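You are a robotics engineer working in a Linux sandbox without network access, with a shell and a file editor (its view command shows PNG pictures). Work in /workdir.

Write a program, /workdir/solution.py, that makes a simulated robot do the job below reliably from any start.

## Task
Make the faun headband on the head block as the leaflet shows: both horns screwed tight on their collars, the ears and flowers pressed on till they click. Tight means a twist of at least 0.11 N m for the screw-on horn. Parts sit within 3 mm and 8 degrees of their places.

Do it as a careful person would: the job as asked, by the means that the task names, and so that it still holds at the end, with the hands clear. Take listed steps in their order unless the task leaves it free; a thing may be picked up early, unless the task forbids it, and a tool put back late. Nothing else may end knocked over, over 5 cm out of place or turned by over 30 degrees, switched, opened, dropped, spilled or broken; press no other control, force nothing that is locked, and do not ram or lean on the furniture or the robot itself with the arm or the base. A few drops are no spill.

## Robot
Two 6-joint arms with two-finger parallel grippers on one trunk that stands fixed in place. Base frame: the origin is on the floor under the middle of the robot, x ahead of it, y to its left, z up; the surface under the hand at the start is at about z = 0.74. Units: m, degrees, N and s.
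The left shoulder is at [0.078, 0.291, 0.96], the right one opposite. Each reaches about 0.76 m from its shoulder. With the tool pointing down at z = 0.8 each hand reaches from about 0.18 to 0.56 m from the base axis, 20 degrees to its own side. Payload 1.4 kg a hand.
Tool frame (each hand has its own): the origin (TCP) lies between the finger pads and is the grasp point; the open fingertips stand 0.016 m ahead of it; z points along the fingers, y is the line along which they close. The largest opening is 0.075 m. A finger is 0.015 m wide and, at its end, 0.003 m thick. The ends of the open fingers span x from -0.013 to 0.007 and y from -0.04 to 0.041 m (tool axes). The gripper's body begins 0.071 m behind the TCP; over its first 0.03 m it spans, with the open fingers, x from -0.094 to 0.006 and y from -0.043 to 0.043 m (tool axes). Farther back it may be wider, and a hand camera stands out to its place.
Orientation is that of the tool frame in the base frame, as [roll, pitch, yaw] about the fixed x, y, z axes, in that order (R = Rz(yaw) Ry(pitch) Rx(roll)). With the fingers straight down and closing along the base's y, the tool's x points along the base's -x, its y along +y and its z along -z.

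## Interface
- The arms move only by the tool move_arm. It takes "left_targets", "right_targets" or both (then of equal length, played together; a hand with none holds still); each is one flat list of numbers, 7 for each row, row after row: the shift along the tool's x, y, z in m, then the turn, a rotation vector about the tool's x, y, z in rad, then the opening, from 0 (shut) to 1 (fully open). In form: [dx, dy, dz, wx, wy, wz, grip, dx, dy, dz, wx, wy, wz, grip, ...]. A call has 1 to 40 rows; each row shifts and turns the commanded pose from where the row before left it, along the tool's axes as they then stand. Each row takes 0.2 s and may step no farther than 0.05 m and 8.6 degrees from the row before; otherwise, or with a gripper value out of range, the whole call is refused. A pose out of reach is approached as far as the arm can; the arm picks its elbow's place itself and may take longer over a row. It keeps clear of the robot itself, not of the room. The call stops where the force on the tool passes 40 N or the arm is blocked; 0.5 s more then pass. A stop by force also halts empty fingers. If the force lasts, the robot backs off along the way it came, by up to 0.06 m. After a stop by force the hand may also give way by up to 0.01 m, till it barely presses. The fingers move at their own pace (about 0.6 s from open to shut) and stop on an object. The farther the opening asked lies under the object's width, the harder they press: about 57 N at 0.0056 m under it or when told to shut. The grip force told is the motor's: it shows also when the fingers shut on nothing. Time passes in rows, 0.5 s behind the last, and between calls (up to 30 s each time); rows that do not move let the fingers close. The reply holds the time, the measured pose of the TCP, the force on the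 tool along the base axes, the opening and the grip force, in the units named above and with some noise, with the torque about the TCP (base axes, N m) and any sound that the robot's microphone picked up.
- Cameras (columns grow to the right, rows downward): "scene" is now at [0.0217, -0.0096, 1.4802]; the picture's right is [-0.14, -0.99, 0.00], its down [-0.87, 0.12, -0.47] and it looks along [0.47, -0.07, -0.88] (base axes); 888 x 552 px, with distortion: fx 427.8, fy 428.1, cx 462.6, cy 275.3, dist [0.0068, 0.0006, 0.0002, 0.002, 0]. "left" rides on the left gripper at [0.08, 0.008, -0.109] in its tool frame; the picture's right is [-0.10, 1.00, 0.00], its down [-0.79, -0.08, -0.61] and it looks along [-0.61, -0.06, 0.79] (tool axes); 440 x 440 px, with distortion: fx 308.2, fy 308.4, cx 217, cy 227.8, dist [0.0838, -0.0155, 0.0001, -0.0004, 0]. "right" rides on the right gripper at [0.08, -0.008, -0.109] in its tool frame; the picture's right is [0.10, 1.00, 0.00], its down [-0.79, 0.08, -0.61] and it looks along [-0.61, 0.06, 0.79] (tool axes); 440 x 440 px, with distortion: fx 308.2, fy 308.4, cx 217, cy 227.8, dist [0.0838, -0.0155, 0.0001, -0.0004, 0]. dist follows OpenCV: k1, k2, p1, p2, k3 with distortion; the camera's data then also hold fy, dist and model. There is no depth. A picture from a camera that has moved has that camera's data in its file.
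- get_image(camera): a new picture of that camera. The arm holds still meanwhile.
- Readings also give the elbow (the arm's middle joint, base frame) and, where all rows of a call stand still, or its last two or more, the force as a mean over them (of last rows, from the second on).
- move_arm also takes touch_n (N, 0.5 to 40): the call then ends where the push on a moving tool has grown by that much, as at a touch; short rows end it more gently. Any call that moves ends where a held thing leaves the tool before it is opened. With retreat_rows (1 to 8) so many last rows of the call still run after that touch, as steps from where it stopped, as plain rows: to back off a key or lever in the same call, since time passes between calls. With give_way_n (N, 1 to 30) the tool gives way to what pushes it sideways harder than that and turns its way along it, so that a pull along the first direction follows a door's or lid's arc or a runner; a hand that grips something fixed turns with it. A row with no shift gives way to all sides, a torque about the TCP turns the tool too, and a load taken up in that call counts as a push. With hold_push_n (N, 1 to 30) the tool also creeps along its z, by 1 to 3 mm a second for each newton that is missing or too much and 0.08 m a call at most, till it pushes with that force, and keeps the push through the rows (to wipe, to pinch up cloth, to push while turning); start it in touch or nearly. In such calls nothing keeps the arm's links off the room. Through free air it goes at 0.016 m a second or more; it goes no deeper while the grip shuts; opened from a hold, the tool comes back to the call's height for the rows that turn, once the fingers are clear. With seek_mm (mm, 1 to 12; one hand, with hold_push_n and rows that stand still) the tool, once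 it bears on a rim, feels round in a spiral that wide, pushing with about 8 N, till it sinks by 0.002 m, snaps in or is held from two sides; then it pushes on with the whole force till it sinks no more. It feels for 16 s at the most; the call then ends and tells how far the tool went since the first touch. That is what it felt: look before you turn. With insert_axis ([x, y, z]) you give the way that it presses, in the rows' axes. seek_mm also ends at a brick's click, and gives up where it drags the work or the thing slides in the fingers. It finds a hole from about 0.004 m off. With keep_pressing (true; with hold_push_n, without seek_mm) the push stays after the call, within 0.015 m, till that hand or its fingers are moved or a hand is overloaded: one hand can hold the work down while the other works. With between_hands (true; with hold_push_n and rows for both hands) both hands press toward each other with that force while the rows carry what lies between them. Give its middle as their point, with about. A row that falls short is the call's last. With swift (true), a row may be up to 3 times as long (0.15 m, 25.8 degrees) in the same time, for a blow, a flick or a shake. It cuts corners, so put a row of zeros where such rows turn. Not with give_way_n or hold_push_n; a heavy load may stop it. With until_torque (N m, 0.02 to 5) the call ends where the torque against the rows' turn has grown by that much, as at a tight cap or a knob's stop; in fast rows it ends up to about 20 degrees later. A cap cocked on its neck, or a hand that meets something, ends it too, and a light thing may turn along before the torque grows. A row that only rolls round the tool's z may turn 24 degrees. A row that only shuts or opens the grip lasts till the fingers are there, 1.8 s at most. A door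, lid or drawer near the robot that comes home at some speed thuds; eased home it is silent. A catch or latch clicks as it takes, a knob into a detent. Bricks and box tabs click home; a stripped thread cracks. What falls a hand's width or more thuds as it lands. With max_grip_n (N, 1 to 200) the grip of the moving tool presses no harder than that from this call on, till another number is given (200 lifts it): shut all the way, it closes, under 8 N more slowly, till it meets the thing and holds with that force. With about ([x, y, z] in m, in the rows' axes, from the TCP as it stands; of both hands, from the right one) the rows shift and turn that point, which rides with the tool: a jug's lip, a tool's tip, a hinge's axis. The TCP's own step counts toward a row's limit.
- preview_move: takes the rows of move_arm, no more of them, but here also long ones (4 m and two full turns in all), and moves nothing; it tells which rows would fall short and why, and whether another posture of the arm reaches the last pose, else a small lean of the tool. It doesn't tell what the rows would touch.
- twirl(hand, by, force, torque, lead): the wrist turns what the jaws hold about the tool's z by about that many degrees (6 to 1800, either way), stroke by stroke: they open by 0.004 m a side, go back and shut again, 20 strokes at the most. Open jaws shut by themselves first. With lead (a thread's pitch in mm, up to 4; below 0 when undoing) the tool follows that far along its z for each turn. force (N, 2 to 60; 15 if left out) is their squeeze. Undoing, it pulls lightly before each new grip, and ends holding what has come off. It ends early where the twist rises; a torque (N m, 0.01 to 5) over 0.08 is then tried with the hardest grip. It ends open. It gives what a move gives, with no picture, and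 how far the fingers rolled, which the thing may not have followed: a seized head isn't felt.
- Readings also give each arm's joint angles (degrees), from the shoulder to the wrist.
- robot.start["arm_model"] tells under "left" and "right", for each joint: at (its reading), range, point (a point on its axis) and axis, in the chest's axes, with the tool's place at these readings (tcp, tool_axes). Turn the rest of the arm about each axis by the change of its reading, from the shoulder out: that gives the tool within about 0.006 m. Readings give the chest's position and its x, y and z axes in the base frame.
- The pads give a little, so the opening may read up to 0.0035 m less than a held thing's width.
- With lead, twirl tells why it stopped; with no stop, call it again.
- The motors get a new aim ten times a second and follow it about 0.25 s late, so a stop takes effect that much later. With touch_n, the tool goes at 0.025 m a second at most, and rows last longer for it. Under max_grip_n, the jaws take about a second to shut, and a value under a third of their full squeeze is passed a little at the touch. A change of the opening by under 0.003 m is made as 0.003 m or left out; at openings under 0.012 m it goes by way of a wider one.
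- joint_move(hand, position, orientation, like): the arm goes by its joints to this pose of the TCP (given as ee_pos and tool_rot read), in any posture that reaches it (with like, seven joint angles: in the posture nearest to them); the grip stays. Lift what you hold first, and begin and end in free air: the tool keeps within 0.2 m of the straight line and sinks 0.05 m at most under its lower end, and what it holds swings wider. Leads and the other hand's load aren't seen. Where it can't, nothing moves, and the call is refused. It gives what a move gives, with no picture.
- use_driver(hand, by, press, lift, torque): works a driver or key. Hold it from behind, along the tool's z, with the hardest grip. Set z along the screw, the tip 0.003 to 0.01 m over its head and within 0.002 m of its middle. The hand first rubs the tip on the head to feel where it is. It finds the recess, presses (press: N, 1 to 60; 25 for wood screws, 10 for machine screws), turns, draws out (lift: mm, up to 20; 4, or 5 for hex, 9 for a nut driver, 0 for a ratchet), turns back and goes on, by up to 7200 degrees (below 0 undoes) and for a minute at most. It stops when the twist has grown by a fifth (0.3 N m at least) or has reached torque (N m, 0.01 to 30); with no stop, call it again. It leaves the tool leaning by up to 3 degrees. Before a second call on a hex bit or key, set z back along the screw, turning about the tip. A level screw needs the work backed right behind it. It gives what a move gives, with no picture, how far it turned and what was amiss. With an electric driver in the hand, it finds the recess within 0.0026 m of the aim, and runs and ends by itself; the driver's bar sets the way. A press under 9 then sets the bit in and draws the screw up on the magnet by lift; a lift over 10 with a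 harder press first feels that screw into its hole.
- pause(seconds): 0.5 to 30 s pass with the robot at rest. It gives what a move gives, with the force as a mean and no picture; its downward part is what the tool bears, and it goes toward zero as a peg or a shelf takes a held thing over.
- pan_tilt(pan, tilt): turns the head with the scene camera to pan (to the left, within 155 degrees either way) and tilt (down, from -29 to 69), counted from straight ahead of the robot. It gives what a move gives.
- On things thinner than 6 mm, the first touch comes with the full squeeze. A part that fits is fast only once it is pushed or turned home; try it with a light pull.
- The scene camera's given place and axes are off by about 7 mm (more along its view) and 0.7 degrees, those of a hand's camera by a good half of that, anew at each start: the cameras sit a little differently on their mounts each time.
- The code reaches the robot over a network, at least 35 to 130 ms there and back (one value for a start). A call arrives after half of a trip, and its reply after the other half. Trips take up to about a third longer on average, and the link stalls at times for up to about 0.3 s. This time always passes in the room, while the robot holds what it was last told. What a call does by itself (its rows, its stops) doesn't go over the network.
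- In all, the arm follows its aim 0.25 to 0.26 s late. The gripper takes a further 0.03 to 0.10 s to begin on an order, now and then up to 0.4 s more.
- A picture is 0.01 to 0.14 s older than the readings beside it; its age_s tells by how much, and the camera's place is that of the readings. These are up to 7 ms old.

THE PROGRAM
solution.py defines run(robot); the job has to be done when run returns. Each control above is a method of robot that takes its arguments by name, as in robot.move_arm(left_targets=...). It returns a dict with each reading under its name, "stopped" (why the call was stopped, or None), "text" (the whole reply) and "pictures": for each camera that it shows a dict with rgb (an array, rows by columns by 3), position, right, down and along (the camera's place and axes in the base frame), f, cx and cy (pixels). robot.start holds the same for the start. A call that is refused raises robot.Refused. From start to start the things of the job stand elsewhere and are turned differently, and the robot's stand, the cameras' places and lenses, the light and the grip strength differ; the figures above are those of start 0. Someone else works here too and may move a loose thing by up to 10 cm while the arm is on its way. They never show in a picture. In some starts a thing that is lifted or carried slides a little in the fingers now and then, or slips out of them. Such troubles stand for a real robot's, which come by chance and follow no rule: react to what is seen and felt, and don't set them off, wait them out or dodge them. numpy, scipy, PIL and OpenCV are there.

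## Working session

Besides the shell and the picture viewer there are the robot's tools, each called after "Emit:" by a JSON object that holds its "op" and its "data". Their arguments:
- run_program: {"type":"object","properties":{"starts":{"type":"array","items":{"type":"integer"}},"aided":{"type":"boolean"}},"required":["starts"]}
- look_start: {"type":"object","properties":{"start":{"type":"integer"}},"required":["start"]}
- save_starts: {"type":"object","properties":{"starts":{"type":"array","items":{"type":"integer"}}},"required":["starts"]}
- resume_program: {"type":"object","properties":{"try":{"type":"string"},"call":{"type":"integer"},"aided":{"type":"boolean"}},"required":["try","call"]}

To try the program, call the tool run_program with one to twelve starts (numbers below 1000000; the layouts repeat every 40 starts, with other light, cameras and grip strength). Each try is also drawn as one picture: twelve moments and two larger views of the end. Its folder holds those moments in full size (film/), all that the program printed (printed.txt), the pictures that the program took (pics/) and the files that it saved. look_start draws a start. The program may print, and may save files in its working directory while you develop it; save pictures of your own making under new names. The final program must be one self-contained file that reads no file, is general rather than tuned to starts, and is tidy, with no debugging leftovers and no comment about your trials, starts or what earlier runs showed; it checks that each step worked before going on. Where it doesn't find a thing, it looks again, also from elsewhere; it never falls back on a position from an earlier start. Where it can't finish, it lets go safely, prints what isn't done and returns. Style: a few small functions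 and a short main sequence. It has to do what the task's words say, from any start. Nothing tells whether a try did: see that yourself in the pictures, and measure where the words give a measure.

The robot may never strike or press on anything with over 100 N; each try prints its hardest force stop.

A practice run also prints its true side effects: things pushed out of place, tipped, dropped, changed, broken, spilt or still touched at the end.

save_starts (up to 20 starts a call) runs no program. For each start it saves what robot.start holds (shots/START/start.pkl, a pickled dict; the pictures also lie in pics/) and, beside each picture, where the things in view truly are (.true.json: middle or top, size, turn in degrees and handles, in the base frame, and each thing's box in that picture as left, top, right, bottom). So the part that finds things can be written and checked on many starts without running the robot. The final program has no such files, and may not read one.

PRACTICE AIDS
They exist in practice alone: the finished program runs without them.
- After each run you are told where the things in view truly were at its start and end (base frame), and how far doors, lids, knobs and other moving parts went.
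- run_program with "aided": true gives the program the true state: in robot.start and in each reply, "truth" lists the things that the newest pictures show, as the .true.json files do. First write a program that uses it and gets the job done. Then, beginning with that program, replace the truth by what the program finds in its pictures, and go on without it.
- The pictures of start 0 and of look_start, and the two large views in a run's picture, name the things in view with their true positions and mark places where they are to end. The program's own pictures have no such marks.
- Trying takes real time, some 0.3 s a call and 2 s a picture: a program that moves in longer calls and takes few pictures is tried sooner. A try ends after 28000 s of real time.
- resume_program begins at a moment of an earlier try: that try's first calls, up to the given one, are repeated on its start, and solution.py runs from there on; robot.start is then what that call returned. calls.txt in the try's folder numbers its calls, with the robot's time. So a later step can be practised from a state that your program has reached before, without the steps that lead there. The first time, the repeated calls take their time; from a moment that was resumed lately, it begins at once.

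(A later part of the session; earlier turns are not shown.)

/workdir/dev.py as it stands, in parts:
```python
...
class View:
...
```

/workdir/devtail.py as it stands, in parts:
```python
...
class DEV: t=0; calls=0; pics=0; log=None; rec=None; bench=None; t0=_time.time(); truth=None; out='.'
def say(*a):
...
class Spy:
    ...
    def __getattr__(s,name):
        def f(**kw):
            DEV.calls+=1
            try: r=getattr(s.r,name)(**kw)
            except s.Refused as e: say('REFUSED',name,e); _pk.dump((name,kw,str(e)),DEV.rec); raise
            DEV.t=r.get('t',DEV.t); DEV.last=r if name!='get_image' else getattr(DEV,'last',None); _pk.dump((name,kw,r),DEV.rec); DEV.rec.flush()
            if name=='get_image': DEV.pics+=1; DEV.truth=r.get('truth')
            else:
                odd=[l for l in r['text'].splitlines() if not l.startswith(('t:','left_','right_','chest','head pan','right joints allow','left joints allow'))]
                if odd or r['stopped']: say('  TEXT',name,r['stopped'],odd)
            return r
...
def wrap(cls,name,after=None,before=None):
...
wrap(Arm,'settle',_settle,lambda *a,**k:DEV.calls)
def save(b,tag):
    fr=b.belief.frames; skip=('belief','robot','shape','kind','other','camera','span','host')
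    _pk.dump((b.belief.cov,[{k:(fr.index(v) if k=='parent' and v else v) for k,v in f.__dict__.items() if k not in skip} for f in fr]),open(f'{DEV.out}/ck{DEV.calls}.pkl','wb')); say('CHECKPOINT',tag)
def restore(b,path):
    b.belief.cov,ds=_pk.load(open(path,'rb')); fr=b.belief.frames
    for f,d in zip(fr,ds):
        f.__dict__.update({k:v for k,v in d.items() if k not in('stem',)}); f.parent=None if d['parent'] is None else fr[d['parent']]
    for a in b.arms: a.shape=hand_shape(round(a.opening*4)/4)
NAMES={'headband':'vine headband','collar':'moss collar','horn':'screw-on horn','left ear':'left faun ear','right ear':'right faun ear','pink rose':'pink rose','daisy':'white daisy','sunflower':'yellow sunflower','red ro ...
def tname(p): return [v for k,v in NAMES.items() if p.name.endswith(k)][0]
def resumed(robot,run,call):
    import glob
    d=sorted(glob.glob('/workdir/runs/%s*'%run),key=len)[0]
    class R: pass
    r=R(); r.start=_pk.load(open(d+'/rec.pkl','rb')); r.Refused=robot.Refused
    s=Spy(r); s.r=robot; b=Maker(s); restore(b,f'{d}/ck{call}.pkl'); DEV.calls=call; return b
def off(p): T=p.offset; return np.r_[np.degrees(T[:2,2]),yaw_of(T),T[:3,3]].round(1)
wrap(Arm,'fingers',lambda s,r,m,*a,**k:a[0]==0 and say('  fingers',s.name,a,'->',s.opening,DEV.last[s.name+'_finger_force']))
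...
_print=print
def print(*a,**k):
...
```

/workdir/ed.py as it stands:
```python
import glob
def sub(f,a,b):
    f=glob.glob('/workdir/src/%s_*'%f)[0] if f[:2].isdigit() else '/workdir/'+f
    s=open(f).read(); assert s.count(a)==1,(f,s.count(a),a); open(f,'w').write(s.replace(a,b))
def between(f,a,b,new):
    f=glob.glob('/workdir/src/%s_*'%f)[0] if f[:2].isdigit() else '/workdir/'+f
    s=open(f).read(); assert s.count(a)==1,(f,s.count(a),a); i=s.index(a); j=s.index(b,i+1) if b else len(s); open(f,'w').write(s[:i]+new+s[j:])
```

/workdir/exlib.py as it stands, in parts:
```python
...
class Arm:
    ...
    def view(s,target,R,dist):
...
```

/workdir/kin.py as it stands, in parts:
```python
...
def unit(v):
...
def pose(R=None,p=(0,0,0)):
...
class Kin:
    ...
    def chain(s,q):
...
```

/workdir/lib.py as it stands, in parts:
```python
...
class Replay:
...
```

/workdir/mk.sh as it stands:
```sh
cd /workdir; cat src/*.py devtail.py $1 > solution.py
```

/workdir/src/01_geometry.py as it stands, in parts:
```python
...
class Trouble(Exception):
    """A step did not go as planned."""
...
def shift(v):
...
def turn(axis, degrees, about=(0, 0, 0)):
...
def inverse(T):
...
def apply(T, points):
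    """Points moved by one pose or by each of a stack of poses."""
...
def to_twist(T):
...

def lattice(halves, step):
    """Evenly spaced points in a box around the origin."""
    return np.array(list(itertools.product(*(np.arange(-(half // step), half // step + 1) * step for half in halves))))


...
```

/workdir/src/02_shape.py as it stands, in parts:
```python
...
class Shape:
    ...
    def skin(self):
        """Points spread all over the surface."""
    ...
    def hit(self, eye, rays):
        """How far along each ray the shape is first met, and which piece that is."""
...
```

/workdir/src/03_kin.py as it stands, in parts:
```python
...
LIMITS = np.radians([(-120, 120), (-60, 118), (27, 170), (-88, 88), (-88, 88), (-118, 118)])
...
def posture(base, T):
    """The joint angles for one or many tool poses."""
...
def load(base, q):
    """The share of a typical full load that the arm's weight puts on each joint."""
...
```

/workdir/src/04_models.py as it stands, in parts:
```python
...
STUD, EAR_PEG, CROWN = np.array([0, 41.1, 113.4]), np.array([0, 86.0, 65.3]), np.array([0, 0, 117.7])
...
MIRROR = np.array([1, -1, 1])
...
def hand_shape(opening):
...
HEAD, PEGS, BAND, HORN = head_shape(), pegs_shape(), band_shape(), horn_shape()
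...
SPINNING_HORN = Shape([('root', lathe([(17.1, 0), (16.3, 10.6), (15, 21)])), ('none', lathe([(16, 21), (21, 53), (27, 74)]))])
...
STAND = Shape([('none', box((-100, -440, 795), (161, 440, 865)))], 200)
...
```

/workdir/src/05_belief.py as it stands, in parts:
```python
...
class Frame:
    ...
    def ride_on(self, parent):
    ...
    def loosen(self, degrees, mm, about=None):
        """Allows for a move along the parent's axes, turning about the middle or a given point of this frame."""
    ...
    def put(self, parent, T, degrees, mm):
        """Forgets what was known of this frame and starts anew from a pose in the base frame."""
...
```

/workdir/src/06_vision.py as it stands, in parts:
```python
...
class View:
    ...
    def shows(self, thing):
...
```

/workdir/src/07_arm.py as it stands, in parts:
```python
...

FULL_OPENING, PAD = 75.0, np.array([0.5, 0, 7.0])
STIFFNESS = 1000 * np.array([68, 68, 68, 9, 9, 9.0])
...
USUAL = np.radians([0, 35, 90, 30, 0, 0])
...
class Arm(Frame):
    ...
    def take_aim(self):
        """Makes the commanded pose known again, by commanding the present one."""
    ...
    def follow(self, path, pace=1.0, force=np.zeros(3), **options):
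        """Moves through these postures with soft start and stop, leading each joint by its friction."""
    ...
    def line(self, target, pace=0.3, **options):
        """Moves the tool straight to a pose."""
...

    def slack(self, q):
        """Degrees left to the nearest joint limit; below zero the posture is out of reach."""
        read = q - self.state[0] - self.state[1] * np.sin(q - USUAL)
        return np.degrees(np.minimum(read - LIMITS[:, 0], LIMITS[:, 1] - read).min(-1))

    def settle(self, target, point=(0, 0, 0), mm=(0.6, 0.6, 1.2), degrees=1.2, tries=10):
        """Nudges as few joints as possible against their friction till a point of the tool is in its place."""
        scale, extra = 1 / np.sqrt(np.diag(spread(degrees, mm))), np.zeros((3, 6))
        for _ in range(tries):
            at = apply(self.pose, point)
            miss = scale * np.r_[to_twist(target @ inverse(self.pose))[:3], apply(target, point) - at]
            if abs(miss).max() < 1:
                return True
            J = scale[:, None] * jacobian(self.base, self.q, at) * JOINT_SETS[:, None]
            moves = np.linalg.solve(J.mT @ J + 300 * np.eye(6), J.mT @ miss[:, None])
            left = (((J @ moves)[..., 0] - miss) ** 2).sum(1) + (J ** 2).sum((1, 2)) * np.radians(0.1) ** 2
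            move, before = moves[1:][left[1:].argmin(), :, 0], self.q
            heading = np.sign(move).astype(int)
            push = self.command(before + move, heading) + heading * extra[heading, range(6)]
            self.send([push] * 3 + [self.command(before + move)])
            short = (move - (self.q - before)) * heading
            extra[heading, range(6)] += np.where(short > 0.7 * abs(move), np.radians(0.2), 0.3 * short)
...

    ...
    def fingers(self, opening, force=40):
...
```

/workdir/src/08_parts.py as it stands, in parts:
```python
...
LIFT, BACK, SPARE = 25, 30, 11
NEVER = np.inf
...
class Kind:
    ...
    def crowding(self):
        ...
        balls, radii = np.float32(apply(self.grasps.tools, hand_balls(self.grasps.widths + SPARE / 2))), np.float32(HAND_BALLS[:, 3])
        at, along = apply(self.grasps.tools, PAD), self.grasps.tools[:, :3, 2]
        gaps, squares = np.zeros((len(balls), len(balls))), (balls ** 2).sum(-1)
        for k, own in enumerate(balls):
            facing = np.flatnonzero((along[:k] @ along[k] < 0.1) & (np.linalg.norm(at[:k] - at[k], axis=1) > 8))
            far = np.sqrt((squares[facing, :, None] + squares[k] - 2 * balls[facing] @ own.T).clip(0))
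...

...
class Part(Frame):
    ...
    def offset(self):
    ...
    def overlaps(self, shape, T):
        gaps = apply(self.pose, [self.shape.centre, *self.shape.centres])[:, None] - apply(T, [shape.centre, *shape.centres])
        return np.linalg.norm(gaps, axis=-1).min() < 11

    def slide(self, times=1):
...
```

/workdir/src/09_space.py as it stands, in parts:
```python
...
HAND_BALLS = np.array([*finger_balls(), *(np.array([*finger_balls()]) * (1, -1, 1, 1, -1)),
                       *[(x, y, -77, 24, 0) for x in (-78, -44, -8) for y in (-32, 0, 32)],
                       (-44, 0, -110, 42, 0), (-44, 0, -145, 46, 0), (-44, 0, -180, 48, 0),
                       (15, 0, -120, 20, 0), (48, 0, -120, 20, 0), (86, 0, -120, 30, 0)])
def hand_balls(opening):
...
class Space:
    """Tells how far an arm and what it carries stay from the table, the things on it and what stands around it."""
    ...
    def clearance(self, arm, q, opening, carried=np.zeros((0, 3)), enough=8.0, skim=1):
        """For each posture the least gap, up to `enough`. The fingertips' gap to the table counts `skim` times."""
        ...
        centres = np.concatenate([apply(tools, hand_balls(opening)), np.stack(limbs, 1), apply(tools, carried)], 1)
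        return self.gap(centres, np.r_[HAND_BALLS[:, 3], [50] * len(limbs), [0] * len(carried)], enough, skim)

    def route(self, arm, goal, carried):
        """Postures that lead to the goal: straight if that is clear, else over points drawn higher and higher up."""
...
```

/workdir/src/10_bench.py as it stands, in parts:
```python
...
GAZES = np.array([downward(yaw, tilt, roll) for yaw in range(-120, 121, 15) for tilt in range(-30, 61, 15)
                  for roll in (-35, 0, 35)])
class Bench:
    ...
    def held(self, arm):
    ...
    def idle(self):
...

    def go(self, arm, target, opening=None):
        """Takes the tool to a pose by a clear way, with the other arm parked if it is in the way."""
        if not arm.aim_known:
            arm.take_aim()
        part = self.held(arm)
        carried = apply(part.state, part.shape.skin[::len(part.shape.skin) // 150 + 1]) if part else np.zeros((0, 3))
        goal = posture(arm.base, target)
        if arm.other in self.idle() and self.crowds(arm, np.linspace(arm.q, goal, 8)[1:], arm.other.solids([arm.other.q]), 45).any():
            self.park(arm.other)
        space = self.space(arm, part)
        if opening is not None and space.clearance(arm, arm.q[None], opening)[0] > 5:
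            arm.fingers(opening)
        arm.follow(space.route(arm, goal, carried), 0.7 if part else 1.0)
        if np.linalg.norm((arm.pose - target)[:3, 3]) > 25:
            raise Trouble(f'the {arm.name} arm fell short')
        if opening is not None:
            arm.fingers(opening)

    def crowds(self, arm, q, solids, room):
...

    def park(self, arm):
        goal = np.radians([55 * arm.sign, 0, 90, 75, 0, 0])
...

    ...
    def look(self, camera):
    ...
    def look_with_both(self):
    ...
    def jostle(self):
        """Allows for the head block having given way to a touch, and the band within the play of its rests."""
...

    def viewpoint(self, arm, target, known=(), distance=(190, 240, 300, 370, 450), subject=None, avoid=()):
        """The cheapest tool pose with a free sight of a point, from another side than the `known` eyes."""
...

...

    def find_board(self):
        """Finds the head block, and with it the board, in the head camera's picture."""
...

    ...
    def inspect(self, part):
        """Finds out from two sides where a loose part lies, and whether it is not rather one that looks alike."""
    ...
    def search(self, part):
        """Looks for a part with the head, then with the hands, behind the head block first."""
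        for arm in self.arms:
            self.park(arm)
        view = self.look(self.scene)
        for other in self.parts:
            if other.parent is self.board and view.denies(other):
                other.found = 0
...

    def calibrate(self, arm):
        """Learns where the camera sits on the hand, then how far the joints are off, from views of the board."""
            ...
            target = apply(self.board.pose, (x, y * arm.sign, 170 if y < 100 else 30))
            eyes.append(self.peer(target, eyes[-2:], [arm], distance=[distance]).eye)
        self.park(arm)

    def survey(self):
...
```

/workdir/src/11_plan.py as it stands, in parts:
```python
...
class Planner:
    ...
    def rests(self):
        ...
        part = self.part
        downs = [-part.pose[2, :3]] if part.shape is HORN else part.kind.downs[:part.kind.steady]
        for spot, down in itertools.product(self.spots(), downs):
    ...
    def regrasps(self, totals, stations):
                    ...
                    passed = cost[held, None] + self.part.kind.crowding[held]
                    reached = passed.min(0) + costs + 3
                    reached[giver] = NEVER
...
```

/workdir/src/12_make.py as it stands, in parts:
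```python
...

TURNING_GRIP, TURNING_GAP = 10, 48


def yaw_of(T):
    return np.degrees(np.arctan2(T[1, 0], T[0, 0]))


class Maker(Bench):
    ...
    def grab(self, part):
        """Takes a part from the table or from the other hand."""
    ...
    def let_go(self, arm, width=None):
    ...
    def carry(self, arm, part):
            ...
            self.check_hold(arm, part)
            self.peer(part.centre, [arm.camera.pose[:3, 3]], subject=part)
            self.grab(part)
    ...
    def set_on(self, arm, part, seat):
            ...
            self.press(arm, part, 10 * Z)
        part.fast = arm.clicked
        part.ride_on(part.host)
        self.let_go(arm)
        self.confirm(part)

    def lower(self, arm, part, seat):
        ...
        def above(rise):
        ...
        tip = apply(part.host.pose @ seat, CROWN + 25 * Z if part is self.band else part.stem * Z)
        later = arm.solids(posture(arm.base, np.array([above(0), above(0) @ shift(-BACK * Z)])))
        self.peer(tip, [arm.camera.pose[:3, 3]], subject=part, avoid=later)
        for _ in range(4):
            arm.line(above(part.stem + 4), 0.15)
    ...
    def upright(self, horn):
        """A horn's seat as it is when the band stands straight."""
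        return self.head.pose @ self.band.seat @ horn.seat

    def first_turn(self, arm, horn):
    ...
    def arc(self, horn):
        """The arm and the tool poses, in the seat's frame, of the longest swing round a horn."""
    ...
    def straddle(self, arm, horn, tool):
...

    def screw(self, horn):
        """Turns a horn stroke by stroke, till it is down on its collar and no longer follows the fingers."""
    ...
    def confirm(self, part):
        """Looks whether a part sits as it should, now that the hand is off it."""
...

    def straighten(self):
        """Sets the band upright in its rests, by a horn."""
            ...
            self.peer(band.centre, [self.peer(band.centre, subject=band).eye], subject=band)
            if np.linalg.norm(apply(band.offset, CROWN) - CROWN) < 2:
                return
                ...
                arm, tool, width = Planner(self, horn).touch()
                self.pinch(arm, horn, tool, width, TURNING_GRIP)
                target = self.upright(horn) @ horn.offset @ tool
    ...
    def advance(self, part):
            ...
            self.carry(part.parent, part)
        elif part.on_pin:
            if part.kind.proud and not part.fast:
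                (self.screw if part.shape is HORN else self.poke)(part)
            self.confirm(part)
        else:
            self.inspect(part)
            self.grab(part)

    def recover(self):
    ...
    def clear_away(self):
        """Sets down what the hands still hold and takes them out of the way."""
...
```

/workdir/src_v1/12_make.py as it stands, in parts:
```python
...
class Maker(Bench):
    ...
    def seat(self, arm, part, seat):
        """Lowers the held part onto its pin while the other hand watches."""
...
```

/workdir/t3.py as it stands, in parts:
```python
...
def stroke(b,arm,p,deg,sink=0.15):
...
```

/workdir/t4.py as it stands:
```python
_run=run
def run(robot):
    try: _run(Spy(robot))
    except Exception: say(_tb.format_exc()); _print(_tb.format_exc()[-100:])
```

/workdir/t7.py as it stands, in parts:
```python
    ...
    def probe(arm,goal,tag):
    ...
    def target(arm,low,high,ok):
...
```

```bash
cd /workdir && cat > p1.py <<'EOF'
from lib import *
import re
o=pickle.load(open('runs/022_start0/probe.pkl','rb'))
b=Maker(Replay('022')); A={a.name:a for a in b.arms}
S=[]
for tag,name,qs,qo,text in o:
    m=re.search(r'\(row (\d+): ([^;]*); short by ([\d.]+)',text); first=int(m[1]) if m else 13
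    for k,q in enumerate(qs[:first]):
        bad=k+1==first
        S.append((tag,name,q,qo,(m[2] if bad else ''),float(m[3]) if bad else 0))
import collections; print(collections.Counter((s[0],s[4]) for s in S))
pickle.dump(S,open('v/probeS.pkl','wb'))
def pts(a,q):
    T,J,_=chain(a.base,q); return dict(elbow=J[2],wrist=J[3],hub=J[4],flange=apply(T,(-44,0,-90)),tcp=T[:3,3],cam=apply(T,(86,0,-120)))
for s in S:
    if 'body' in s[4]:
        a=A[s[1]]; p=pts(a,s[2]); print(s[1][0],np.degrees(s[2]).round().astype(int),*[f'{k} {(v*(1,a.sign,1)).round().astype(int)}' for k,v in p.items() if k!='elbow'],s[5])
print(A['left'].base)
EOF
python p1.py | tr -s ' ' | cut -c1-200
```

```text
Counter({('body', ''): 5948, ('arm', ''): 2971, ('arm', 'the arm would meet the other arm'): 51, ('body', "the arm would meet the robot's body"): 38, ('body', 'the arm would meet the other arm'): 2, (
r [ 4 -31 148 65 1 91] wrist [ 191 292 1127] hub [ 187 292 1053] flange [184 293 977] tcp [178 251 887] cam [ 179 163 1005] 0.015
r [ -1 -21 139 61 0 16] wrist [ 231 303 1142] hub [ 231 303 1068] flange [231 303 991] tcp [190 289 901] cam [ 107 265 1021] 0.015
r [-58 -14 146 51 -14 58] wrist [ 153 450 1097] hub [ 151 447 1023] flange [165 435 949] tcp [200 381 872] cam [ 215 326 1008] 0.006
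r [ 3 -24 145 44 32 6] wrist [ 212 292 1126] hub [ 232 292 1054] flange [251 331 992] tcp [231 375 904] cam [120 309 975] 0.017
r [ -9 13 149 32 1 68] wrist [ 271 333 1004] hub [253 330 932] flange [235 329 858] tcp [204 284 774] cam [213 203 897] 0.012
l [ 6 -2 159 18 0 80] wrist [ 221 318 1021] hub [227 318 947] flange [233 319 872] tcp [228 361 781] cam [195 444 899] 0.006
r [ 40 -1 144 35 -7 -32] wrist [ 221 165 1064] hub [222 163 990] flange [218 154 914] tcp [199 185 821] cam [180 281 931] 0.015
l [-39 11 142 10 40 -27] wrist [ 243 153 1027] hub [259 140 956] flange [241 91 901] tcp [178 48 836] cam [125 152 926] 0.006
r [-11 6 134 58 16 35] wrist [ 306 350 1073] hub [ 284 345 1003] flange [257 361 933] tcp [195 349 855] cam [176 264 974] 0.005
r [ 0 -6 142 53 -16 9] wrist [ 265 301 1089] hub [ 254 301 1015] flange [242 280 943] tcp [186 249 866] cam [121 268 998] 0.03
l [ 13 -9 155 37 5 -69] wrist [ 220 336 1051] hub [216 335 977] flange [214 328 901] tcp [205 276 816] cam [196 203 944] 0.018
l [ 10 -9 140 52 6 9] wrist [ 261 335 1103] hub [ 256 334 1029] flange [253 326 953] tcp [205 315 866] cam [124 328 989] 0.012
r [ -8 -24 137 67 0 4] wrist [ 219 321 1160] hub [ 219 321 1086] flange [ 219 321 1010] tcp [176 312 920] cam [ 92 295 1040] 0.013
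l [ 11 6 159 16 0 85] wrist [ 228 334 1001] hub [227 334 927] flange [226 333 851] tcp [213 375 761] cam [190 458 881] 0.018
r [ 64 51 70 37 -50 -54] wrist [ 266 -118 1052] hub [ 278 -143 984] flange [ 234 -185 938] tcp [ 197 -212 849] cam [ 294 -102 853] 0.012
r [ 19 -22 138 54 5 9] wrist [ 219 246 1150] hub [ 230 242 1077] flange [ 245 245 1002] tcp [219 254 906] cam [ 113 264 1008] 0.008
l [-15 -6 145 43 5 4] wrist [ 253 248 1078] hub [ 251 248 1004] flange [247 242 928] tcp [201 250 839] cam [126 287 961] 0.028
r [ 25 -3 143 47 5 52] wrist [ 249 213 1073] hub [ 240 217 1000] flange [233 227 925] tcp [187 219 836] cam [120 164 956] 0.004
l [ 26 -27 146 41 0 -4] wrist [ 188 364 1131] hub [ 212 376 1062] flange [236 388 991] tcp [230 382 891] cam [123 321 972] 0.019
r [-76 -5 140 62 -48 -33] wrist [ 113 507 1089] hub [ 107 485 1019] flange [159 456 970] tcp [194 387 907] cam [ 63 364 971] 0.013
l [-27 -22 157 28 22 70] wrist [ 181 237 1071] hub [ 199 228 1000] flange [203 193 932] tcp [216 191 833] cam [227 321 902] 0.005
r [ 48 11 161 -29 -7 -57] wrist [169 177 986] hub [199 143 927] flange [223 103 867] tcp [268 91 779] cam [263 226 838] 0.007
r [ 43 -3 138 37 -19 -12] wrist [ 225 149 1093] hub [ 233 142 1019] flange [224 117 948] tcp [187 122 855] cam [152 229 950] 0.016
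r [-50 -28 150 57 -12 43] wrist [ 147 405 1116] hub [ 148 406 1042] flange [161 397 967] tcp [178 343 884] cam [ 161 271 1013] 0.01
l [-55 40 113 -11 80 81] wrist [265 10 971] hub [291 -27 913] flange [235 -78 902] tcp [ 187 -149 852] cam [311 -95 795] 0.015
r [ 23 2 143 42 35 15] wrist [ 263 214 1056] hub [253 218 983] flange [263 262 921] tcp [230 322 847] cam [131 269 943] 0.005
l [-38 -29 152 32 -27 -26] wrist [ 163 220 1107] hub [ 187 201 1039] flange [230 211 977] tcp [245 229 880] cam [106 227 930] 0.016
l [-43 15 141 30 -9 101] wrist [ 237 134 1015] hub [232 140 941] flange [234 153 866] tcp [272 194 783] cam [339 221 912] 0.009
r [ 52 4 139 64 37 19] wrist [ 205 117 1066] hub [ 184 142 1000] flange [204 192 945] tcp [193 276 892] cam [ 95 248 999] 0.014
r [-30 -33 145 38 -4 5] wrist [ 168 362 1145] hub [ 200 381 1080] flange [ 236 395 1014] tcp [247 389 915] cam [130 323 977] 0.012
r [-27 0 147 35 -19 7] wrist [ 241 391 1049] hub [238 390 975] flange [246 366 903] tcp [219 314 822] cam [135 304 943] 0.02
l [ 19 7 140 55 10 102] wrist [ 285 377 1050] hub [259 368 981] flange [237 347 911] tcp [204 365 818] cam [222 480 909] 0.008
l [-67 57 69 58 2 68] wrist [ 244 -138 1008] hub [ 242 -133 935] flange [ 238 -129 859] tcp [264 -93 769] cam [332 -39 888] 0.008
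r [ 68 59 83 -12 -26 -83] wrist [ 223 -114 937] hub [ 244 -166 889] flange [ 232 -227 845] tcp [ 259 -295 776] cam [ 357 -191 814] 0.004
l [-76 62 44 57 2 65] wrist [ 178 -192 1069] hub [ 183 -212 998] flange [ 186 -233 925] tcp [ 224 -231 832] cam [ 288 -147 936] 0.011
r [ 64 26 104 51 1 103] wrist [ 221 -24 1087] hub [ 221 -22 1013] flange [221 -21 937] tcp [188 -46 846] cam [ 120 -104 964] 0.012
r [ 65 27 128 -31 -45 -101] wrist [187 30 999] hub [213 -26 958] flange [184 -90 928] tcp [ 190 -179 883] cam [ 315 -106 911] 0.005
l [ 2 -37 141 64 31 31] wrist [ 174 305 1170] hub [ 189 305 1097] flange [ 204 267 1033] tcp [186 240 938] cam [ 94 336 1002] 0.016
r [ 59 21 161 -83 13 23] wrist [147 158 960] hub [185 95 949] flange [238 41 939] tcp [285 -29 885] cam [172 42 823] 0.009
[ 60. 300. 959.9]
```

```bash
cd /workdir && cat > p2.py <<'EOF'
from lib import *
S=pickle.load(open('v/probeS.pkl','rb')); b=Maker(Replay('022')); A={a.name:a for a in b.arms}
n=len(HAND_BALLS); G=dict(fing=np.arange(n-15),body=np.arange(n-15,n-6),motor=np.arange(n-6,n-3),cam=np.arange(n-3,n))
def balls(a,q):
    T,J,_=chain(a.base,q); c=apply(T,hand_balls(75.)); d={k:(c[i],HAND_BALLS[i,3]) for k,i in G.items()}
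    d['fore']=(np.linspace(J[2],J[3],8),np.full(8,45.)); d['wr']=(np.linspace(J[3],J[4],3),np.full(3,45.)); d['up']=(np.linspace(J[1],J[2],8),np.full(8,45.)); return d
def gg(p,r): return (np.linalg.norm(p[0][:,None]-r[0],axis=-1)-p[1][:,None]-r[1]).min()
def gb(p): c=STAND.points; return (np.linalg.norm(p[0]-p[0].clip(c[0],c[-1]),axis=-1)-p[1]).min()
rows=[];lab=[]
for tag,name,q,qo,why,sh in S:
    if tag!='body' or (why and 'body' not in why): continue
    a=A[name]; d=balls(a,q); base=(np.linspace(a.base-95*Z,a.base,3),np.full(3,45.))
    rows.append([gb(d[k]) for k in G]+[min(gg(d[k],base),gg(d[k],d['up'])) for k in G]); lab.append(sh)
rows=np.array(rows); lab=np.array(lab)
print('stand: fing body motor cam | own: fing body motor cam'); print(np.c_[rows[lab>0],1000*lab[lab>0]].round().astype(int)); print('ok min',np.sort(rows[lab==0],0)[[0,3,10,30]].round())
rows=[];lab=[]; K=['fing','body','motor','cam','wr','fore']
for tag,name,q,qo,why,sh in S:
    if tag!='arm' or (why and 'other' not in why): continue
    a=A[name]; d=balls(a,q); e=balls(a.other,qo); M=np.array([[gg(d[i],e[j]) for j in K] for i in K]); rows.append(np.minimum(M,M.T)); lab.append(sh)
rows=np.array(rows); lab=np.array(lab); print(K); print(np.sort(rows[lab==0],0)[0].round())
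print([(K[np.unravel_index(r.argmin(),r.shape)[0]][:2]+K[np.unravel_index(r.argmin(),r.shape)[1]][:2],int(r.min()),int(1000*s)) for r,s in zip(rows[lab>0],lab[lab>0])])
EOF
python p2.py
```

```text
stand: fing body motor cam | own: fing body motor cam
[[ 10  76  92 111  -6   3  25  65  15]
 [ 26  92 120 126  43  43  73 -16  15]
 [ -3  38  62 109  34  41  65  73   6]
 [ 72  87 124  80  88  76  84 -31  17]
 [ -4   9  38  31  53  65  85 102  12]
 [ -2   8  33  18  65  72  54  99   6]
 [ -9  15  48  39  93  91 100  33  15]
 [ -2  26  56  31 168 166 135  73   6]
 [  0  62  93  81  69  73 105  29   5]
 [  7  51  86 102  56  53  79 -20  30]
 [-12   7  36  56  39  50  48  68  18]
 [ 35  68 101  94  75  69  89 -18  12]
 [ 42 109 133 145  46  42  70 -31  13]
 [-11   0  24   8  64  71  59 110  18]
 [ -2  43  78  99 270 264 205 275  12]
 [ 53 101 134 113  77  72  93 -15   8]
 [ 17  43  78  66  89  77  87 -28  28]
 [ -1  34  67  61  51  58  85  60   4]
 [ 47  82 118  77  90  79  87 -27  19]
 [ 12  44  78  76  71  63  80 -29  13]
 [ -6  16  52  46  67  66  50  77   5]
 [ -5   1  16  55 167 162  89 143   7]
 [ -3  50  79  55 130 123 123  22  16]
 [  0  56  80 118  -2   5  35  31  10]
 [ -3  27  55 101 244 240 227 321  15]
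 [ 40  44  81  48  98  89  97 -15   5]
 [ 57  64  99  35  78  70  70  -1  16]
 [ -4   3  33 106 109 119 118 174   9]
 [  2  33  60  96  60  55  77 -34  14]
 [ 71  99 137  82  97  88  92 -18  12]
 [  9  19  58  48  85  86  87 -15  20]
 [  0  27  62  55  60  69  86 127   8]
 [ -4   6  37 103 250 243 184 228   8]
 [ -3   3  32 110 348 328 221 330   4]
 [ -8  16  41  87 252 245 185 225  11]
 [ -5  36  68  69 214 218 185 255  12]
 [ -8  10  35  88 300 284 201 313   5]
 [ 64 112 147 107  46  40  65 -22  16]]
ok min [[ -2.   6.   6.  -2.   2.   1.  -2. -19.]
 [ -2.  14.  27.   1.   6.  10.  22. -13.]
 [  1.  18.  37.   4.  12.  20.  43.  -9.]
 [  8.  28.  50.  13.  26.  35.  59.  -1.]]
['fing', 'body', 'motor', 'cam', 'wr', 'fore']
[[-20. -18.  -7.  -0.  -2.  -4.]
 [-18.  -3.   6.  15.  12.   7.]
 [ -7.   6.  41.  26.  47.  44.]
 [ -0.  15.  26.  34.  36.  76.]
 [ -2.  12.  47.  36.  54.  70.]
 [ -4.   7.  44.  76.  70.  81.]]
[('fiwr', 7, 4), ('fimo', -11, 20), ('fibo', 35, 16), ('fifi', 13, 28), ('fimo', -16, 47), ('fiwr', -50, 66), ('bomo', -43, 38), ('fimo', -55, 52), ('fibo', 10, 5), ('fiwr', 3, 13), ('fifo', -22, 16), ('fifi', 20, 72), ('fiwr', -18, 73), ('fimo', 40, 10), ('fimo', 8, 36), ('fimo', 21, 43), ('fifo', -19, 82), ('fiwr', 31, 19), ('fimo', 0, 17), ('fimo', -21, 12), ('fibo', -5, 45), ('fifi', 13, 26), ('fifo', -31, 87), ('fimo', 0, 9), ('fibo', 32, 26), ('fifo', -48, 89), ('fimo', -21, 57), ('fimo', -16, 51), ('moca', 19, 61), ('caca', -16, 61), ('fiwr', -45, 81), ('fimo', 0, 9), ('fibo', 24, 11), ('fimo', 10, 44), ('fifi', 25, 26), ('fimo', -22, 61), ('fimo', 13, 17), ('fibo', 23, 22), ('fimo', 5, 35), ('fimo', 12, 52), ('fifi', 1, 21), ('fibo', 23, 40), ('fimo', 14, 12), ('fifo', 19, 75), ('fimo', -33, 28), ('fiwr', 26, 32), ('fimo', -16, 4), ('fimo', -20, 60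), ('fimo', -8, 61), ('fibo', 26, 25), ('fibo', 18, 5)]
```

```bash
cd /workdir && cat > p3.py <<'EOF'
from lib import *
S=pickle.load(open('v/probeS.pkl','rb')); b=Maker(Replay('022')); A={a.name:a for a in b.arms}
D=[s for s in S if s[0]=='arm' and (not s[4] or 'other' in s[4])]
lab=np.array([s[5] for s in D])
TA,JA,_=chain(A['right'].base,np.array([s[2] for s in D])); TB,JB,_=chain(A['left'].base,np.array([s[3] for s in D]))
def pts(T,J,end,mid=None):
    P=[J[:,2],J[:,3],J[:,4]]+([apply(T,mid)] if mid is not None else [])+[apply(T,end)]
    return np.concatenate([np.linspace(a,c,10).swapaxes(0,1) for a,c in zip(P,P[1:])],1)
for end,mid in [((-44,0,z),None) for z in (-120,-90,-60,-30,0)]+[((0,0,z),m) for z in (-70,-40,-20,0) for m in (None,(-44,0,-90))]:
    a,c=pts(TA,JA,end,mid),pts(TB,JB,end,mid); d=np.linalg.norm(a[:,:,None]-c[:,None],axis=-1).min((1,2))
    print(end,mid,'ok min',np.sort(d[lab==0])[:5].round(),'bad max',np.sort(d[lab>0])[::-1][:14].round())
EOF
python p3.py | tr -s ' '
```

```text
(-44, 0, -120) None ok min [137. 137. 141. 142. 144.] bad max [202. 200. 197. 197. 196. 190. 186. 185. 182. 181. 172. 172. 171. 169.]
(-44, 0, -90) None ok min [120. 121. 126. 128. 130.] bad max [200. 187. 179. 175. 173. 171. 166. 165. 163. 159. 157. 155. 154. 151.]
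(-44, 0, -60) None ok min [ 93. 94. 100. 101. 102.] bad max [200. 180. 159. 157. 155. 155. 153. 151. 150. 149. 147. 147. 146. 136.]
(-44, 0, -30) None ok min [63. 65. 67. 72. 73.] bad max [200. 158. 157. 149. 146. 143. 140. 139. 139. 138. 138. 135. 131. 131.]
(-44, 0, 0) None ok min [28. 38. 41. 45. 46.] bad max [200. 157. 149. 146. 136. 136. 134. 134. 131. 129. 129. 126. 124. 123.]
(0, 0, -70) None ok min [113. 127. 129. 129. 129.] bad max [180. 171. 169. 169. 164. 160. 159. 159. 158. 158. 155. 153. 151. 151.]
(0, 0, -70) (-44, 0, -90) ok min [102. 119. 121. 121. 121.] bad max [178. 171. 160. 159. 154. 151. 151. 149. 148. 147. 147. 145. 142. 141.]
(0, 0, -40) None ok min [ 78. 97. 103. 104. 104.] bad max [187. 166. 157. 155. 153. 152. 150. 149. 149. 147. 147. 143. 135. 134.]
(0, 0, -40) (-44, 0, -90) ok min [ 77. 91. 92. 96. 101.] bad max [188. 159. 151. 148. 144. 139. 139. 137. 135. 135. 134. 132. 130. 129.]
(0, 0, -20) None ok min [61. 76. 81. 84. 84.] bad max [190. 165. 153. 152. 152. 149. 144. 143. 142. 137. 134. 134. 132. 131.]
(0, 0, -20) (-44, 0, -90) ok min [61. 71. 73. 79. 81.] bad max [196. 159. 149. 147. 139. 133. 132. 132. 129. 128. 126. 126. 125. 122.]
(0, 0, 0) None ok min [56. 57. 60. 60. 63.] bad max [192. 164. 151. 151. 149. 147. 140. 139. 136. 133. 132. 129. 127. 122.]
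(0, 0, 0) (-44, 0, -90) ok min [52. 54. 56. 59. 60.] bad max [200. 159. 147. 146. 140. 132. 131. 130. 129. 124. 120. 120. 118. 118.]
```

```bash
cd /workdir && cat >> p3.py <<'EOF'
from scipy.optimize import differential_evolution
def links(J): return np.concatenate([np.linspace(J[:,k],J[:,k+1],n).swapaxes(0,1) for k,n in((1,6),(2,8),(3,3))],1)
a,c=pts(TA,JA,(0,0,-70)),pts(TB,JB,(0,0,-70)); near=np.linalg.norm(a[:,:,None]-c[:,None],axis=-1).min((1,2))<260
TA,TB,LA,LB,lab=TA[near],TB[near],links(JA)[near],links(JB)[near],lab[near]; print(len(lab))
def gap(p):
    s=p[1:].reshape(-1,4); r=np.r_[np.full(17,p[0]),s[:,3]]
    a=np.concatenate([LA,apply(TA,s[:,:3])],1); c=np.concatenate([LB,apply(TB,s[:,:3]*MIRROR)],1)
    return (np.linalg.norm(a[:,:,None]-c[:,None],axis=-1)-r-r[:,None]).min((1,2))
def loss(p): g=gap(p); return np.sqrt(np.where(lab>0,g+1,1-g).clip(0)+1).sum()-len(lab)
for n in(1,2,3):
    r=differential_evolution(loss,[(20,70)]+[(-100,100),(-1,1),(-180,10),(10,110)]*n,seed=0,maxiter=60,popsize=8,tol=1e-4); g=gap(r.x)
    print(n,r.x.round(),round(r.fun,1),np.sort(g[lab==0])[:6].round(),np.sort(g[lab>0])[::-1][:8].round(),flush=True)
EOF
timeout 550 python p3.py | tail -4 | tr -s ' '
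```

```text
725
1 [ 70. -11. 1. -96. 78.] 76.4 [-17. -15. -11. -10. -8. -4.] [33. 32. 30. 28. 24. 21. 20. 17.]
2 [ 70. -23. 1. -99. 73. 4. 1. -66. 59.] 67.6 [-15. -4. -2. -1. -1. -0.] [47. 39. 32. 24. 23. 21. 20. 18.]
3 [ 70. -25. 1. -100. 73. 96. -1. -119. 28. 2. 1. -70. 61.] 62.1 [-16. -3. -3. -2. -1. -0.] [39. 32. 23. 22. 21. 19. 18. 18.]
```

```bash
cd /workdir && cat > e2.py <<'EOF'
from ed import *
between('07','    def slack(self, q):','    def settle(','''    def reading(self, q):
        """Roughly what the motors read in a posture."""
        return q - self.state[0] - self.state[1] * np.sin(q - USUAL) - self.state[2] * (np.cos(q - USUAL) - 1)

    def slack(self, q):
        """Degrees left to the nearest joint limit; below zero the posture is out of reach."""
        read = self.reading(q)
        return np.degrees(np.minimum(read - LIMITS[:, 0], LIMITS[:, 1] - read).min(-1))

    def spine(self, q):
        """Points along the arm, from its foot to the middle of the hand, where the robot itself takes them to be."""
        tools, joints, _ = chain(self.base, self.reading(q))
        limbs = [np.linspace(joints[:, k], joints[:, k + 1], 6, axis=1) for k in (1, 2)]
        return np.concatenate([joints[:, :1] - 50 * Z, *limbs, joints[:, 5:], apply(tools, [PALM])], 1)

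    def room(self, q, opening):
        """How far the robot takes the hand to be from its stand and from its own upper arm."""
        balls = apply(chain(self.base, self.reading(q))[0], hand_balls(opening))
        far = np.linalg.norm(balls - balls.clip(STAND.points[0], STAND.points[-1]), axis=-1)
        bulky = HAND_BALLS[:, 4] == 0
        far[:, bulky] = np.minimum(far[:, bulky], distances(balls[:, bulky], self.spine(q)[:, :7]).min(-1) - 42)
        return (far - HAND_BALLS[:, 3]).min(-1)

''')
sub('07',"FULL_OPENING, PAD = 75.0, np.array([0.5, 0, 7.0])","FULL_OPENING, PAD, PALM = 75.0, np.array([0.5, 0, 7.0]), np.array([-11, 0, -96.0])")
sub('01',"def lattice(",'''def distances(a, b):
    """From each of some points to each of some others."""
    return np.linalg.norm(a[..., None, :] - b[..., None, :, :], axis=-1)


def lattice(''')
sub('08',"""        gaps = apply(self.pose, [self.shape.centre, *self.shape.centres])[:, None] - apply(T, [shape.centre, *shape.centres])
        return np.linalg.norm(gaps, axis=-1).min() < 11
""","""        mine, its = apply(self.pose, [self.shape.centre, *self.shape.centres]), apply(T, [shape.centre, *shape.centres])
        return distances(mine, its).min() < 11
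""")
sub('08',"""        at, along = apply(self.grasps.tools, PAD), self.grasps.tools[:, :3, 2]
""","""        pads, palms = apply(self.grasps.tools, PAD), apply(self.grasps.tools, PALM)
        opposed = np.tril((distances(pads, pads) > 8) & (distances(palms, palms) > 160))
""")
sub('08',"np.flatnonzero((along[:k] @ along[k] < 0.1) & (np.linalg.norm(at[:k] - at[k], axis=1) > 8))","np.flatnonzero(opposed[k])")
sub('09',"""        return self.gap(centres, np.r_[HAND_BALLS[:, 3], [50] * len(limbs), [0] * len(carried)], enough, skim)
""","""        gaps = self.gap(centres, np.r_[HAND_BALLS[:, 3], [50] * len(limbs), [0] * len(carried)], enough, skim)
        near = (gaps > 0) & (tools[:, 0, 3] < 330)
        gaps[near] = np.minimum(gaps[near], arm.room(q[near], np.broadcast_to(opening, len(q))[near]))
        return gaps
""")
between('10','    def go(self','    def park(','''    def go(self, arm, target, opening=None):
        """Takes the tool to a pose by a clear way, with the other arm parked unless it holds something."""
        if arm.other in self.idle():
            self.park(arm.other)
        if not arm.aim_known:
            arm.take_aim()
        part = self.held(arm)
        carried = apply(part.state, part.shape.skin[::len(part.shape.skin) // 150 + 1]) if part else np.zeros((0, 3))
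        space = self.space(arm, part)
        if opening is not None and space.clearance(arm, arm.q[None], opening)[0] > 5:
            arm.fingers(opening)
        arm.follow(space.route(arm, posture(arm.base, target), carried), 0.7 if part else 1.0)
        if np.linalg.norm((arm.pose - target)[:3, 3]) > 25:
            raise Trouble(f'the {arm.name} arm fell short')
        if opening is not None:
            arm.fingers(opening)

''')
between('10','    def viewpoint(','    def find_board(','''    def viewpoint(self, arm, target, known=(), distance=(190, 240, 300, 370, 450), subject=None, busy=()):
        """The cheapest tool pose with a free sight of a point, from another side than the `known` eyes.

        It leaves room for the other arm to take the `busy` postures.
        """
        tools = np.concatenate([shift(target) @ GAZES @ shift(-apply(arm.camera.state, (0, -0.2 * far, far))) for far in distance])
        q = posture(arm.base, tools)
        tools, q = tools[arm.slack(q) > 8], q[arm.slack(q) > 8]
        for other in busy:
            roomy = distances(arm.spine(q), arm.other.spine(other[None])).min((1, 2)) > 180
            tools, q = tools[roomy], q[roomy]
        rays = apply(tools, arm.camera.state[:3, 3]) - target
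        cost = np.linalg.norm(rays, axis=1) / 40 + np.linalg.norm(q - arm.q, axis=1)
        cost -= 6 * unit(rays)[:, 2] * (target[2] < self.board.pose[2, 3] + 50)
        for eye in known:
            cost += 10 * (unit(rays) @ unit(eye - target)) ** 4
        space = Space(self.board.pose, self.solids(*self.idle()) + arm.other.solids(busy))
        solids = self.solids(*self.idle(), subject)
        for k in np.argsort(cost):
            eye, sight = target + rays[k], np.r_[np.eye(3), -np.eye(3)] * 6 - rays[k]
            if space.clearance(arm, q[k:k + 1], FULL_OPENING, enough=25)[0] >= 25:
                first = np.min([shape.hit(apply(inverse(T), eye), sight @ T[:3, :3])[0] for shape, T in solids], axis=0)
                if (first > 0.93).sum() >= 5:
                    return cost[k], tools[k]
        return NEVER, None

    def peer(self, target, known=(), arms=None, **options):
        """Looks at a point with the hand that suits best, or with the head if no hand has a free sight."""
        choices = [(*self.viewpoint(arm, target, known, **options), arm) for arm in arms or self.idle()]
        cost, tool, arm = min(choices, key=lambda choice: choice[0])
        if cost == NEVER:
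            return self.look(self.scene)
        with suppress(Trouble):
            self.go(arm, tool, FULL_OPENING)
        return self.look(arm.camera)

''')
sub('10',"""        for arm in self.arms:
            self.calibrate(arm)
""","""        for arm in self.arms:
            self.calibrate(arm)
        nouns = [part.noun for part in self.parts]
        self.parts.sort(key=lambda part: (nouns.index(part.noun), -part.seat[1, 3]))
""")
sub('10',"""eyes[-2:], [arm], distance=[distance]).eye)
        self.park(arm)
""","""eyes[-2:], [arm], distance=[distance]).eye)
""")
# --- planner
sub('11',"downs = [-part.pose[2, :3]] if part.shape is HORN else part.kind.downs[:part.kind.steady]","downs = [-Z, part.down] if part.shape is HORN else part.kind.downs[:part.kind.steady]")
sub('11',"reached = passed.min(0) + costs + 3","reached = passed.min(0) + costs + 8")
# --- making
sub('12',"""TURNING_GRIP, TURNING_GAP = 10, 48


def yaw_of(T):
    return np.degrees(np.arctan2(T[1, 0], T[0, 0]))
""","""LIGHT_GRIP, FIRM_GRIP, TURNING_GAP = 10, 22, 48
TIGHT = 0.2  # N m
""")
sub('devtail.py',"def off(p):","def yaw_of(T): return np.degrees(np.arctan2(T[1, 0], T[0, 0]))\ndef off(p):")
sub('12',"self.peer(part.centre, [arm.camera.pose[:3, 3]], subject=part)","self.peer(part.centre, [arm.camera.pose[:3, 3]], subject=part, busy=[arm.q])")
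sub('12',"""        part.fast = arm.clicked
        part.ride_on(part.host)
        self.let_go(arm)
        self.confirm(part)
""","""        part.done = arm.clicked
        part.ride_on(part.host)
        self.let_go(arm)
        part.done |= self.is_home(part) and not part.kind.proud
""")
sub('12',"""        later = arm.solids(posture(arm.base, np.array([above(0), above(0) @ shift(-BACK * Z)])))
        self.peer(tip, [arm.camera.pose[:3, 3]], subject=part, avoid=later)
""","""        later = posture(arm.base, np.array([above(0), above(0) @ shift(-BACK * Z)]))
        self.peer(tip, [arm.camera.pose[:3, 3]], subject=part, busy=[arm.q, *later])
""")
sub('12',"""        part.fast = arm.clicked
        arm.line(part.pose @ shift(10 * Z) @ tool @ shift(-15 * Z))
""","""        part.done = arm.clicked
        arm.line(part.pose @ shift(10 * Z) @ tool @ shift(-15 * Z))
        part.done |= self.is_home(part)
        if not part.done:
            raise Trouble('it does not click')
""")
sub('12',"        return self.head.pose @ self.band.seat @ horn.seat\n","        return self.band.pose @ turn(Y, -np.degrees(to_twist(self.band.offset)[1])) @ horn.seat\n")
between('12','    def screw(self','    def straighten(','''    def stroke(self, arm, horn, tools, testing):
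        """Swings round a horn with a light grip, after a firm try if `testing`. Tells whether the twist stopped the hand."""
        arm.settle(self.band.pose @ horn.seat @ tools[0], PAD, 1.2, 2, 3)
        arm.fingers(0, FIRM_GRIP if testing else LIGHT_GRIP)
        if abs(arm.opening - 30) > 6:
            self.let_go(arm, TURNING_GAP - SPARE)
            self.is_home(horn)
            raise Trouble('the fingers missed it')
        path, stopped = posture(arm.base, self.upright(horn) @ tools), True
        with suppress(Trouble):
            if testing:
                arm.follow(path[1:4], 0.15, -3 * Z, until_torque=TIGHT)
            stopped = False
            arm.follow(path[4 if testing else 1:], 0.8, -3 * Z, max_grip_n=LIGHT_GRIP)
        arm.fingers(TURNING_GAP)
        arm.follow(path[np.linalg.norm(path - arm.q, axis=1).argmin()::-1])
        horn.loosen(0.3, (0.2, 0.2, 1))
        self.jostle()
        self.look(arm.camera)
        return stopped

    def screw(self, horn):
        """Turns a horn down its thread, a millimetre a turn, till the twist stops the hand twice in a row."""
        (arm, tools), stops = self.arc(horn), 0
        self.straddle(arm, horn, tools[0])
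        horn.shape = SPINNING_HORN
        for left in np.arange(max(horn.offset[2, 3], 0), -3.5, -5 * (len(tools) - 1) / 360):
            stops = stops + 1 if self.stroke(arm, horn, tools, left < 0.5) else 0
            if stops == 2:
                break
        arm.line(arm.pose @ shift(-BACK * Z))
        horn.shape = HORN
        horn.put(self.band, self.band.pose @ horn.seat, (0.5, 0.5, 10), (0.3, 0.3, 2))
        horn.done = self.is_home(horn)
        if not horn.done:
            raise Trouble('it does not get tight')

    def is_home(self, part):
        """Looks how a part sits, now that the hand is off it; in doubt, from other sides too."""
        part.loosen(2, 1.5)
        self.jostle()
        views = self.look_with_both()
        while len(views) < 4 and not (part.on_pin and any(view.shows(part) for view in views)):
            views.append(self.peer(part.centre, [view.eye for view in views], subject=part))
        if not part.done and not any(view.shows(part) for view in views):
            part.found = 0
        return bool(part.found and part.on_pin and part.offset[2, 3] < 2.5)

''')
sub('12',"CROWN) - CROWN) < 2:","CROWN) - CROWN) < 2.5:")
sub('12',"tool, width, TURNING_GRIP)","tool, width, LIGHT_GRIP)")
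sub('12',"""        elif part.on_pin:
            if part.kind.proud and not part.fast:
                (self.screw if part.shape is HORN else self.poke)(part)
            self.confirm(part)
        else:
            self.inspect(part)
            self.grab(part)
""","""        elif part.on_pin and part.kind.proud:
            (self.poke if part.kind.top else self.screw)(part)
        else:
            if part.parent is self.board:
                self.inspect(part)
            self.grab(part)
""")
EOF
python e2.py && grep -n "fast\|confirm\|avoid" src/*.py devtail.py | cut -c1-140
```

```text
devtail.py:81:for _n in('lower','confirm','press','poke'): wrap(Maker,_n,_state(_n.upper()))
```

```bash
cd /workdir && cat > e3.py <<'EOF'
from ed import *
sub('devtail.py',"('lower','confirm','press','poke')","('lower','is_home','stroke','press')")
sub('devtail.py',"_pk.dump((name,kw,r),DEV.rec); DEV.rec.flush()","_pk.dump((name,kw,{k:v for k,v in r.items() if k not in('pictures','truth')}),DEV.rec); DEV.rec.flush()")
sub('devtail.py',"""def save(b,tag):
    fr=b.belief.frames; skip=('belief','robot','shape','kind','other','camera','span','host')
    _pk.dump((b.belief.cov,[{k:(fr.index(v) if k=='parent' and v else v) for k,v in f.__dict__.items() if k not in skip} for f in fr]),open(f'{DEV.out}/ck{DEV.calls}.pkl','wb')); say('CHECKPOINT',tag)
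def restore(b,path):
    b.belief.cov,ds=_pk.load(open(path,'rb')); fr=b.belief.frames
""","""def dump(b):
    fr=b.belief.frames; skip=('belief','robot','shape','kind','other','camera','span','host')
    return b.belief.cov,[{'spin':f.shape is SPINNING_HORN,**{k:(fr.index(v) if k=='parent' and v else v) for k,v in f.__dict__.items() if k not in skip}} for f in fr]
def save(b,tag):
    _pk.dump(dump(b),open(f'{DEV.out}/ck{DEV.calls}.pkl','wb')); say('CHECKPOINT',tag)
def _picture(s,pic,m,cam):
    _pk.dump((*dump(s),cam.name,{**pic,'rgb':cv2.imencode('.jpg',pic['rgb'],[1,97,7,0x111111])[1]},DEV.truth),open(f'{DEV.out}/lk{DEV.pics}.pkl','wb'))
wrap(Bench,'picture',_picture)
def restore(b,path):
    b.belief.cov,ds,*more=_pk.load(open(path,'rb')); fr=b.belief.frames
""")
sub('devtail.py',"""    for a in b.arms: a.shape=hand_shape(round(a.opening*4)/4)
""","""    for a in b.arms: a.shape=hand_shape(round(a.opening*4)/4)
    for p in b.parts: p.shape=SPINNING_HORN if p.__dict__.pop('spin',0) else p.kind.shape
    nouns=[p.noun for p in b.parts]; b.parts.sort(key=lambda p:(nouns.index(p.noun),-p.seat[1,3]))
    if more:
        DEV.truth=more[2]; cam=[c for c in (b.scene,*[a.camera for a in b.arms]) if c.name==more[0]][0]
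        return View({**more[1],'rgb':cv2.imdecode(more[1]['rgb'],1)},cam)
""")
open('t4.py','w').write('''_run=run; _fit=Maker.fit_on
def _fit_on(s,p):
    try: _fit(s,p)
    except Trouble as e:
        print('FAILED',e); s.clear_away()
        if p is s.band: raise
Maker.fit_on=_fit_on
def run(robot):
    try: _run(Spy(robot))
    except Exception: say(_tb.format_exc()); _print(_tb.format_exc()[-100:])
''')
EOF
python e3.py; time python cov.py 0 8 plan
```

```text
0 [476. -30.] s s s ats ats ats tas s s s s s s
1 [392. -24.] ts s s ts ats tas tas s s s s s s
2 [485.  84.] s s s ats ats tats tas s s s s s
3 [481. 135.] s ts ts NOGRASP 3:horn [ 136. -167.] t80 ats tas NOGRASP 6:ear [ -37. -139.] t101 s NOGRASP 8:pink rose [121.   9.] t1 s as s s
4 [489.  67.] s s s ats s tats tas s s s s as s
5 [335. 122.] s s s ats s NOGRASP 5:ear [-113.  168.] t91 tas s s s s s ts
6 [377. -34.] s s s ats ts tas tas s s s s s s
7 [489. 129.] s NOPLAN 1:collar [ 129. -302.] t0 s ats ats as tas s s s s s s
real	8m20.474s
user	8m19.845s
sys	0m0.712s
```

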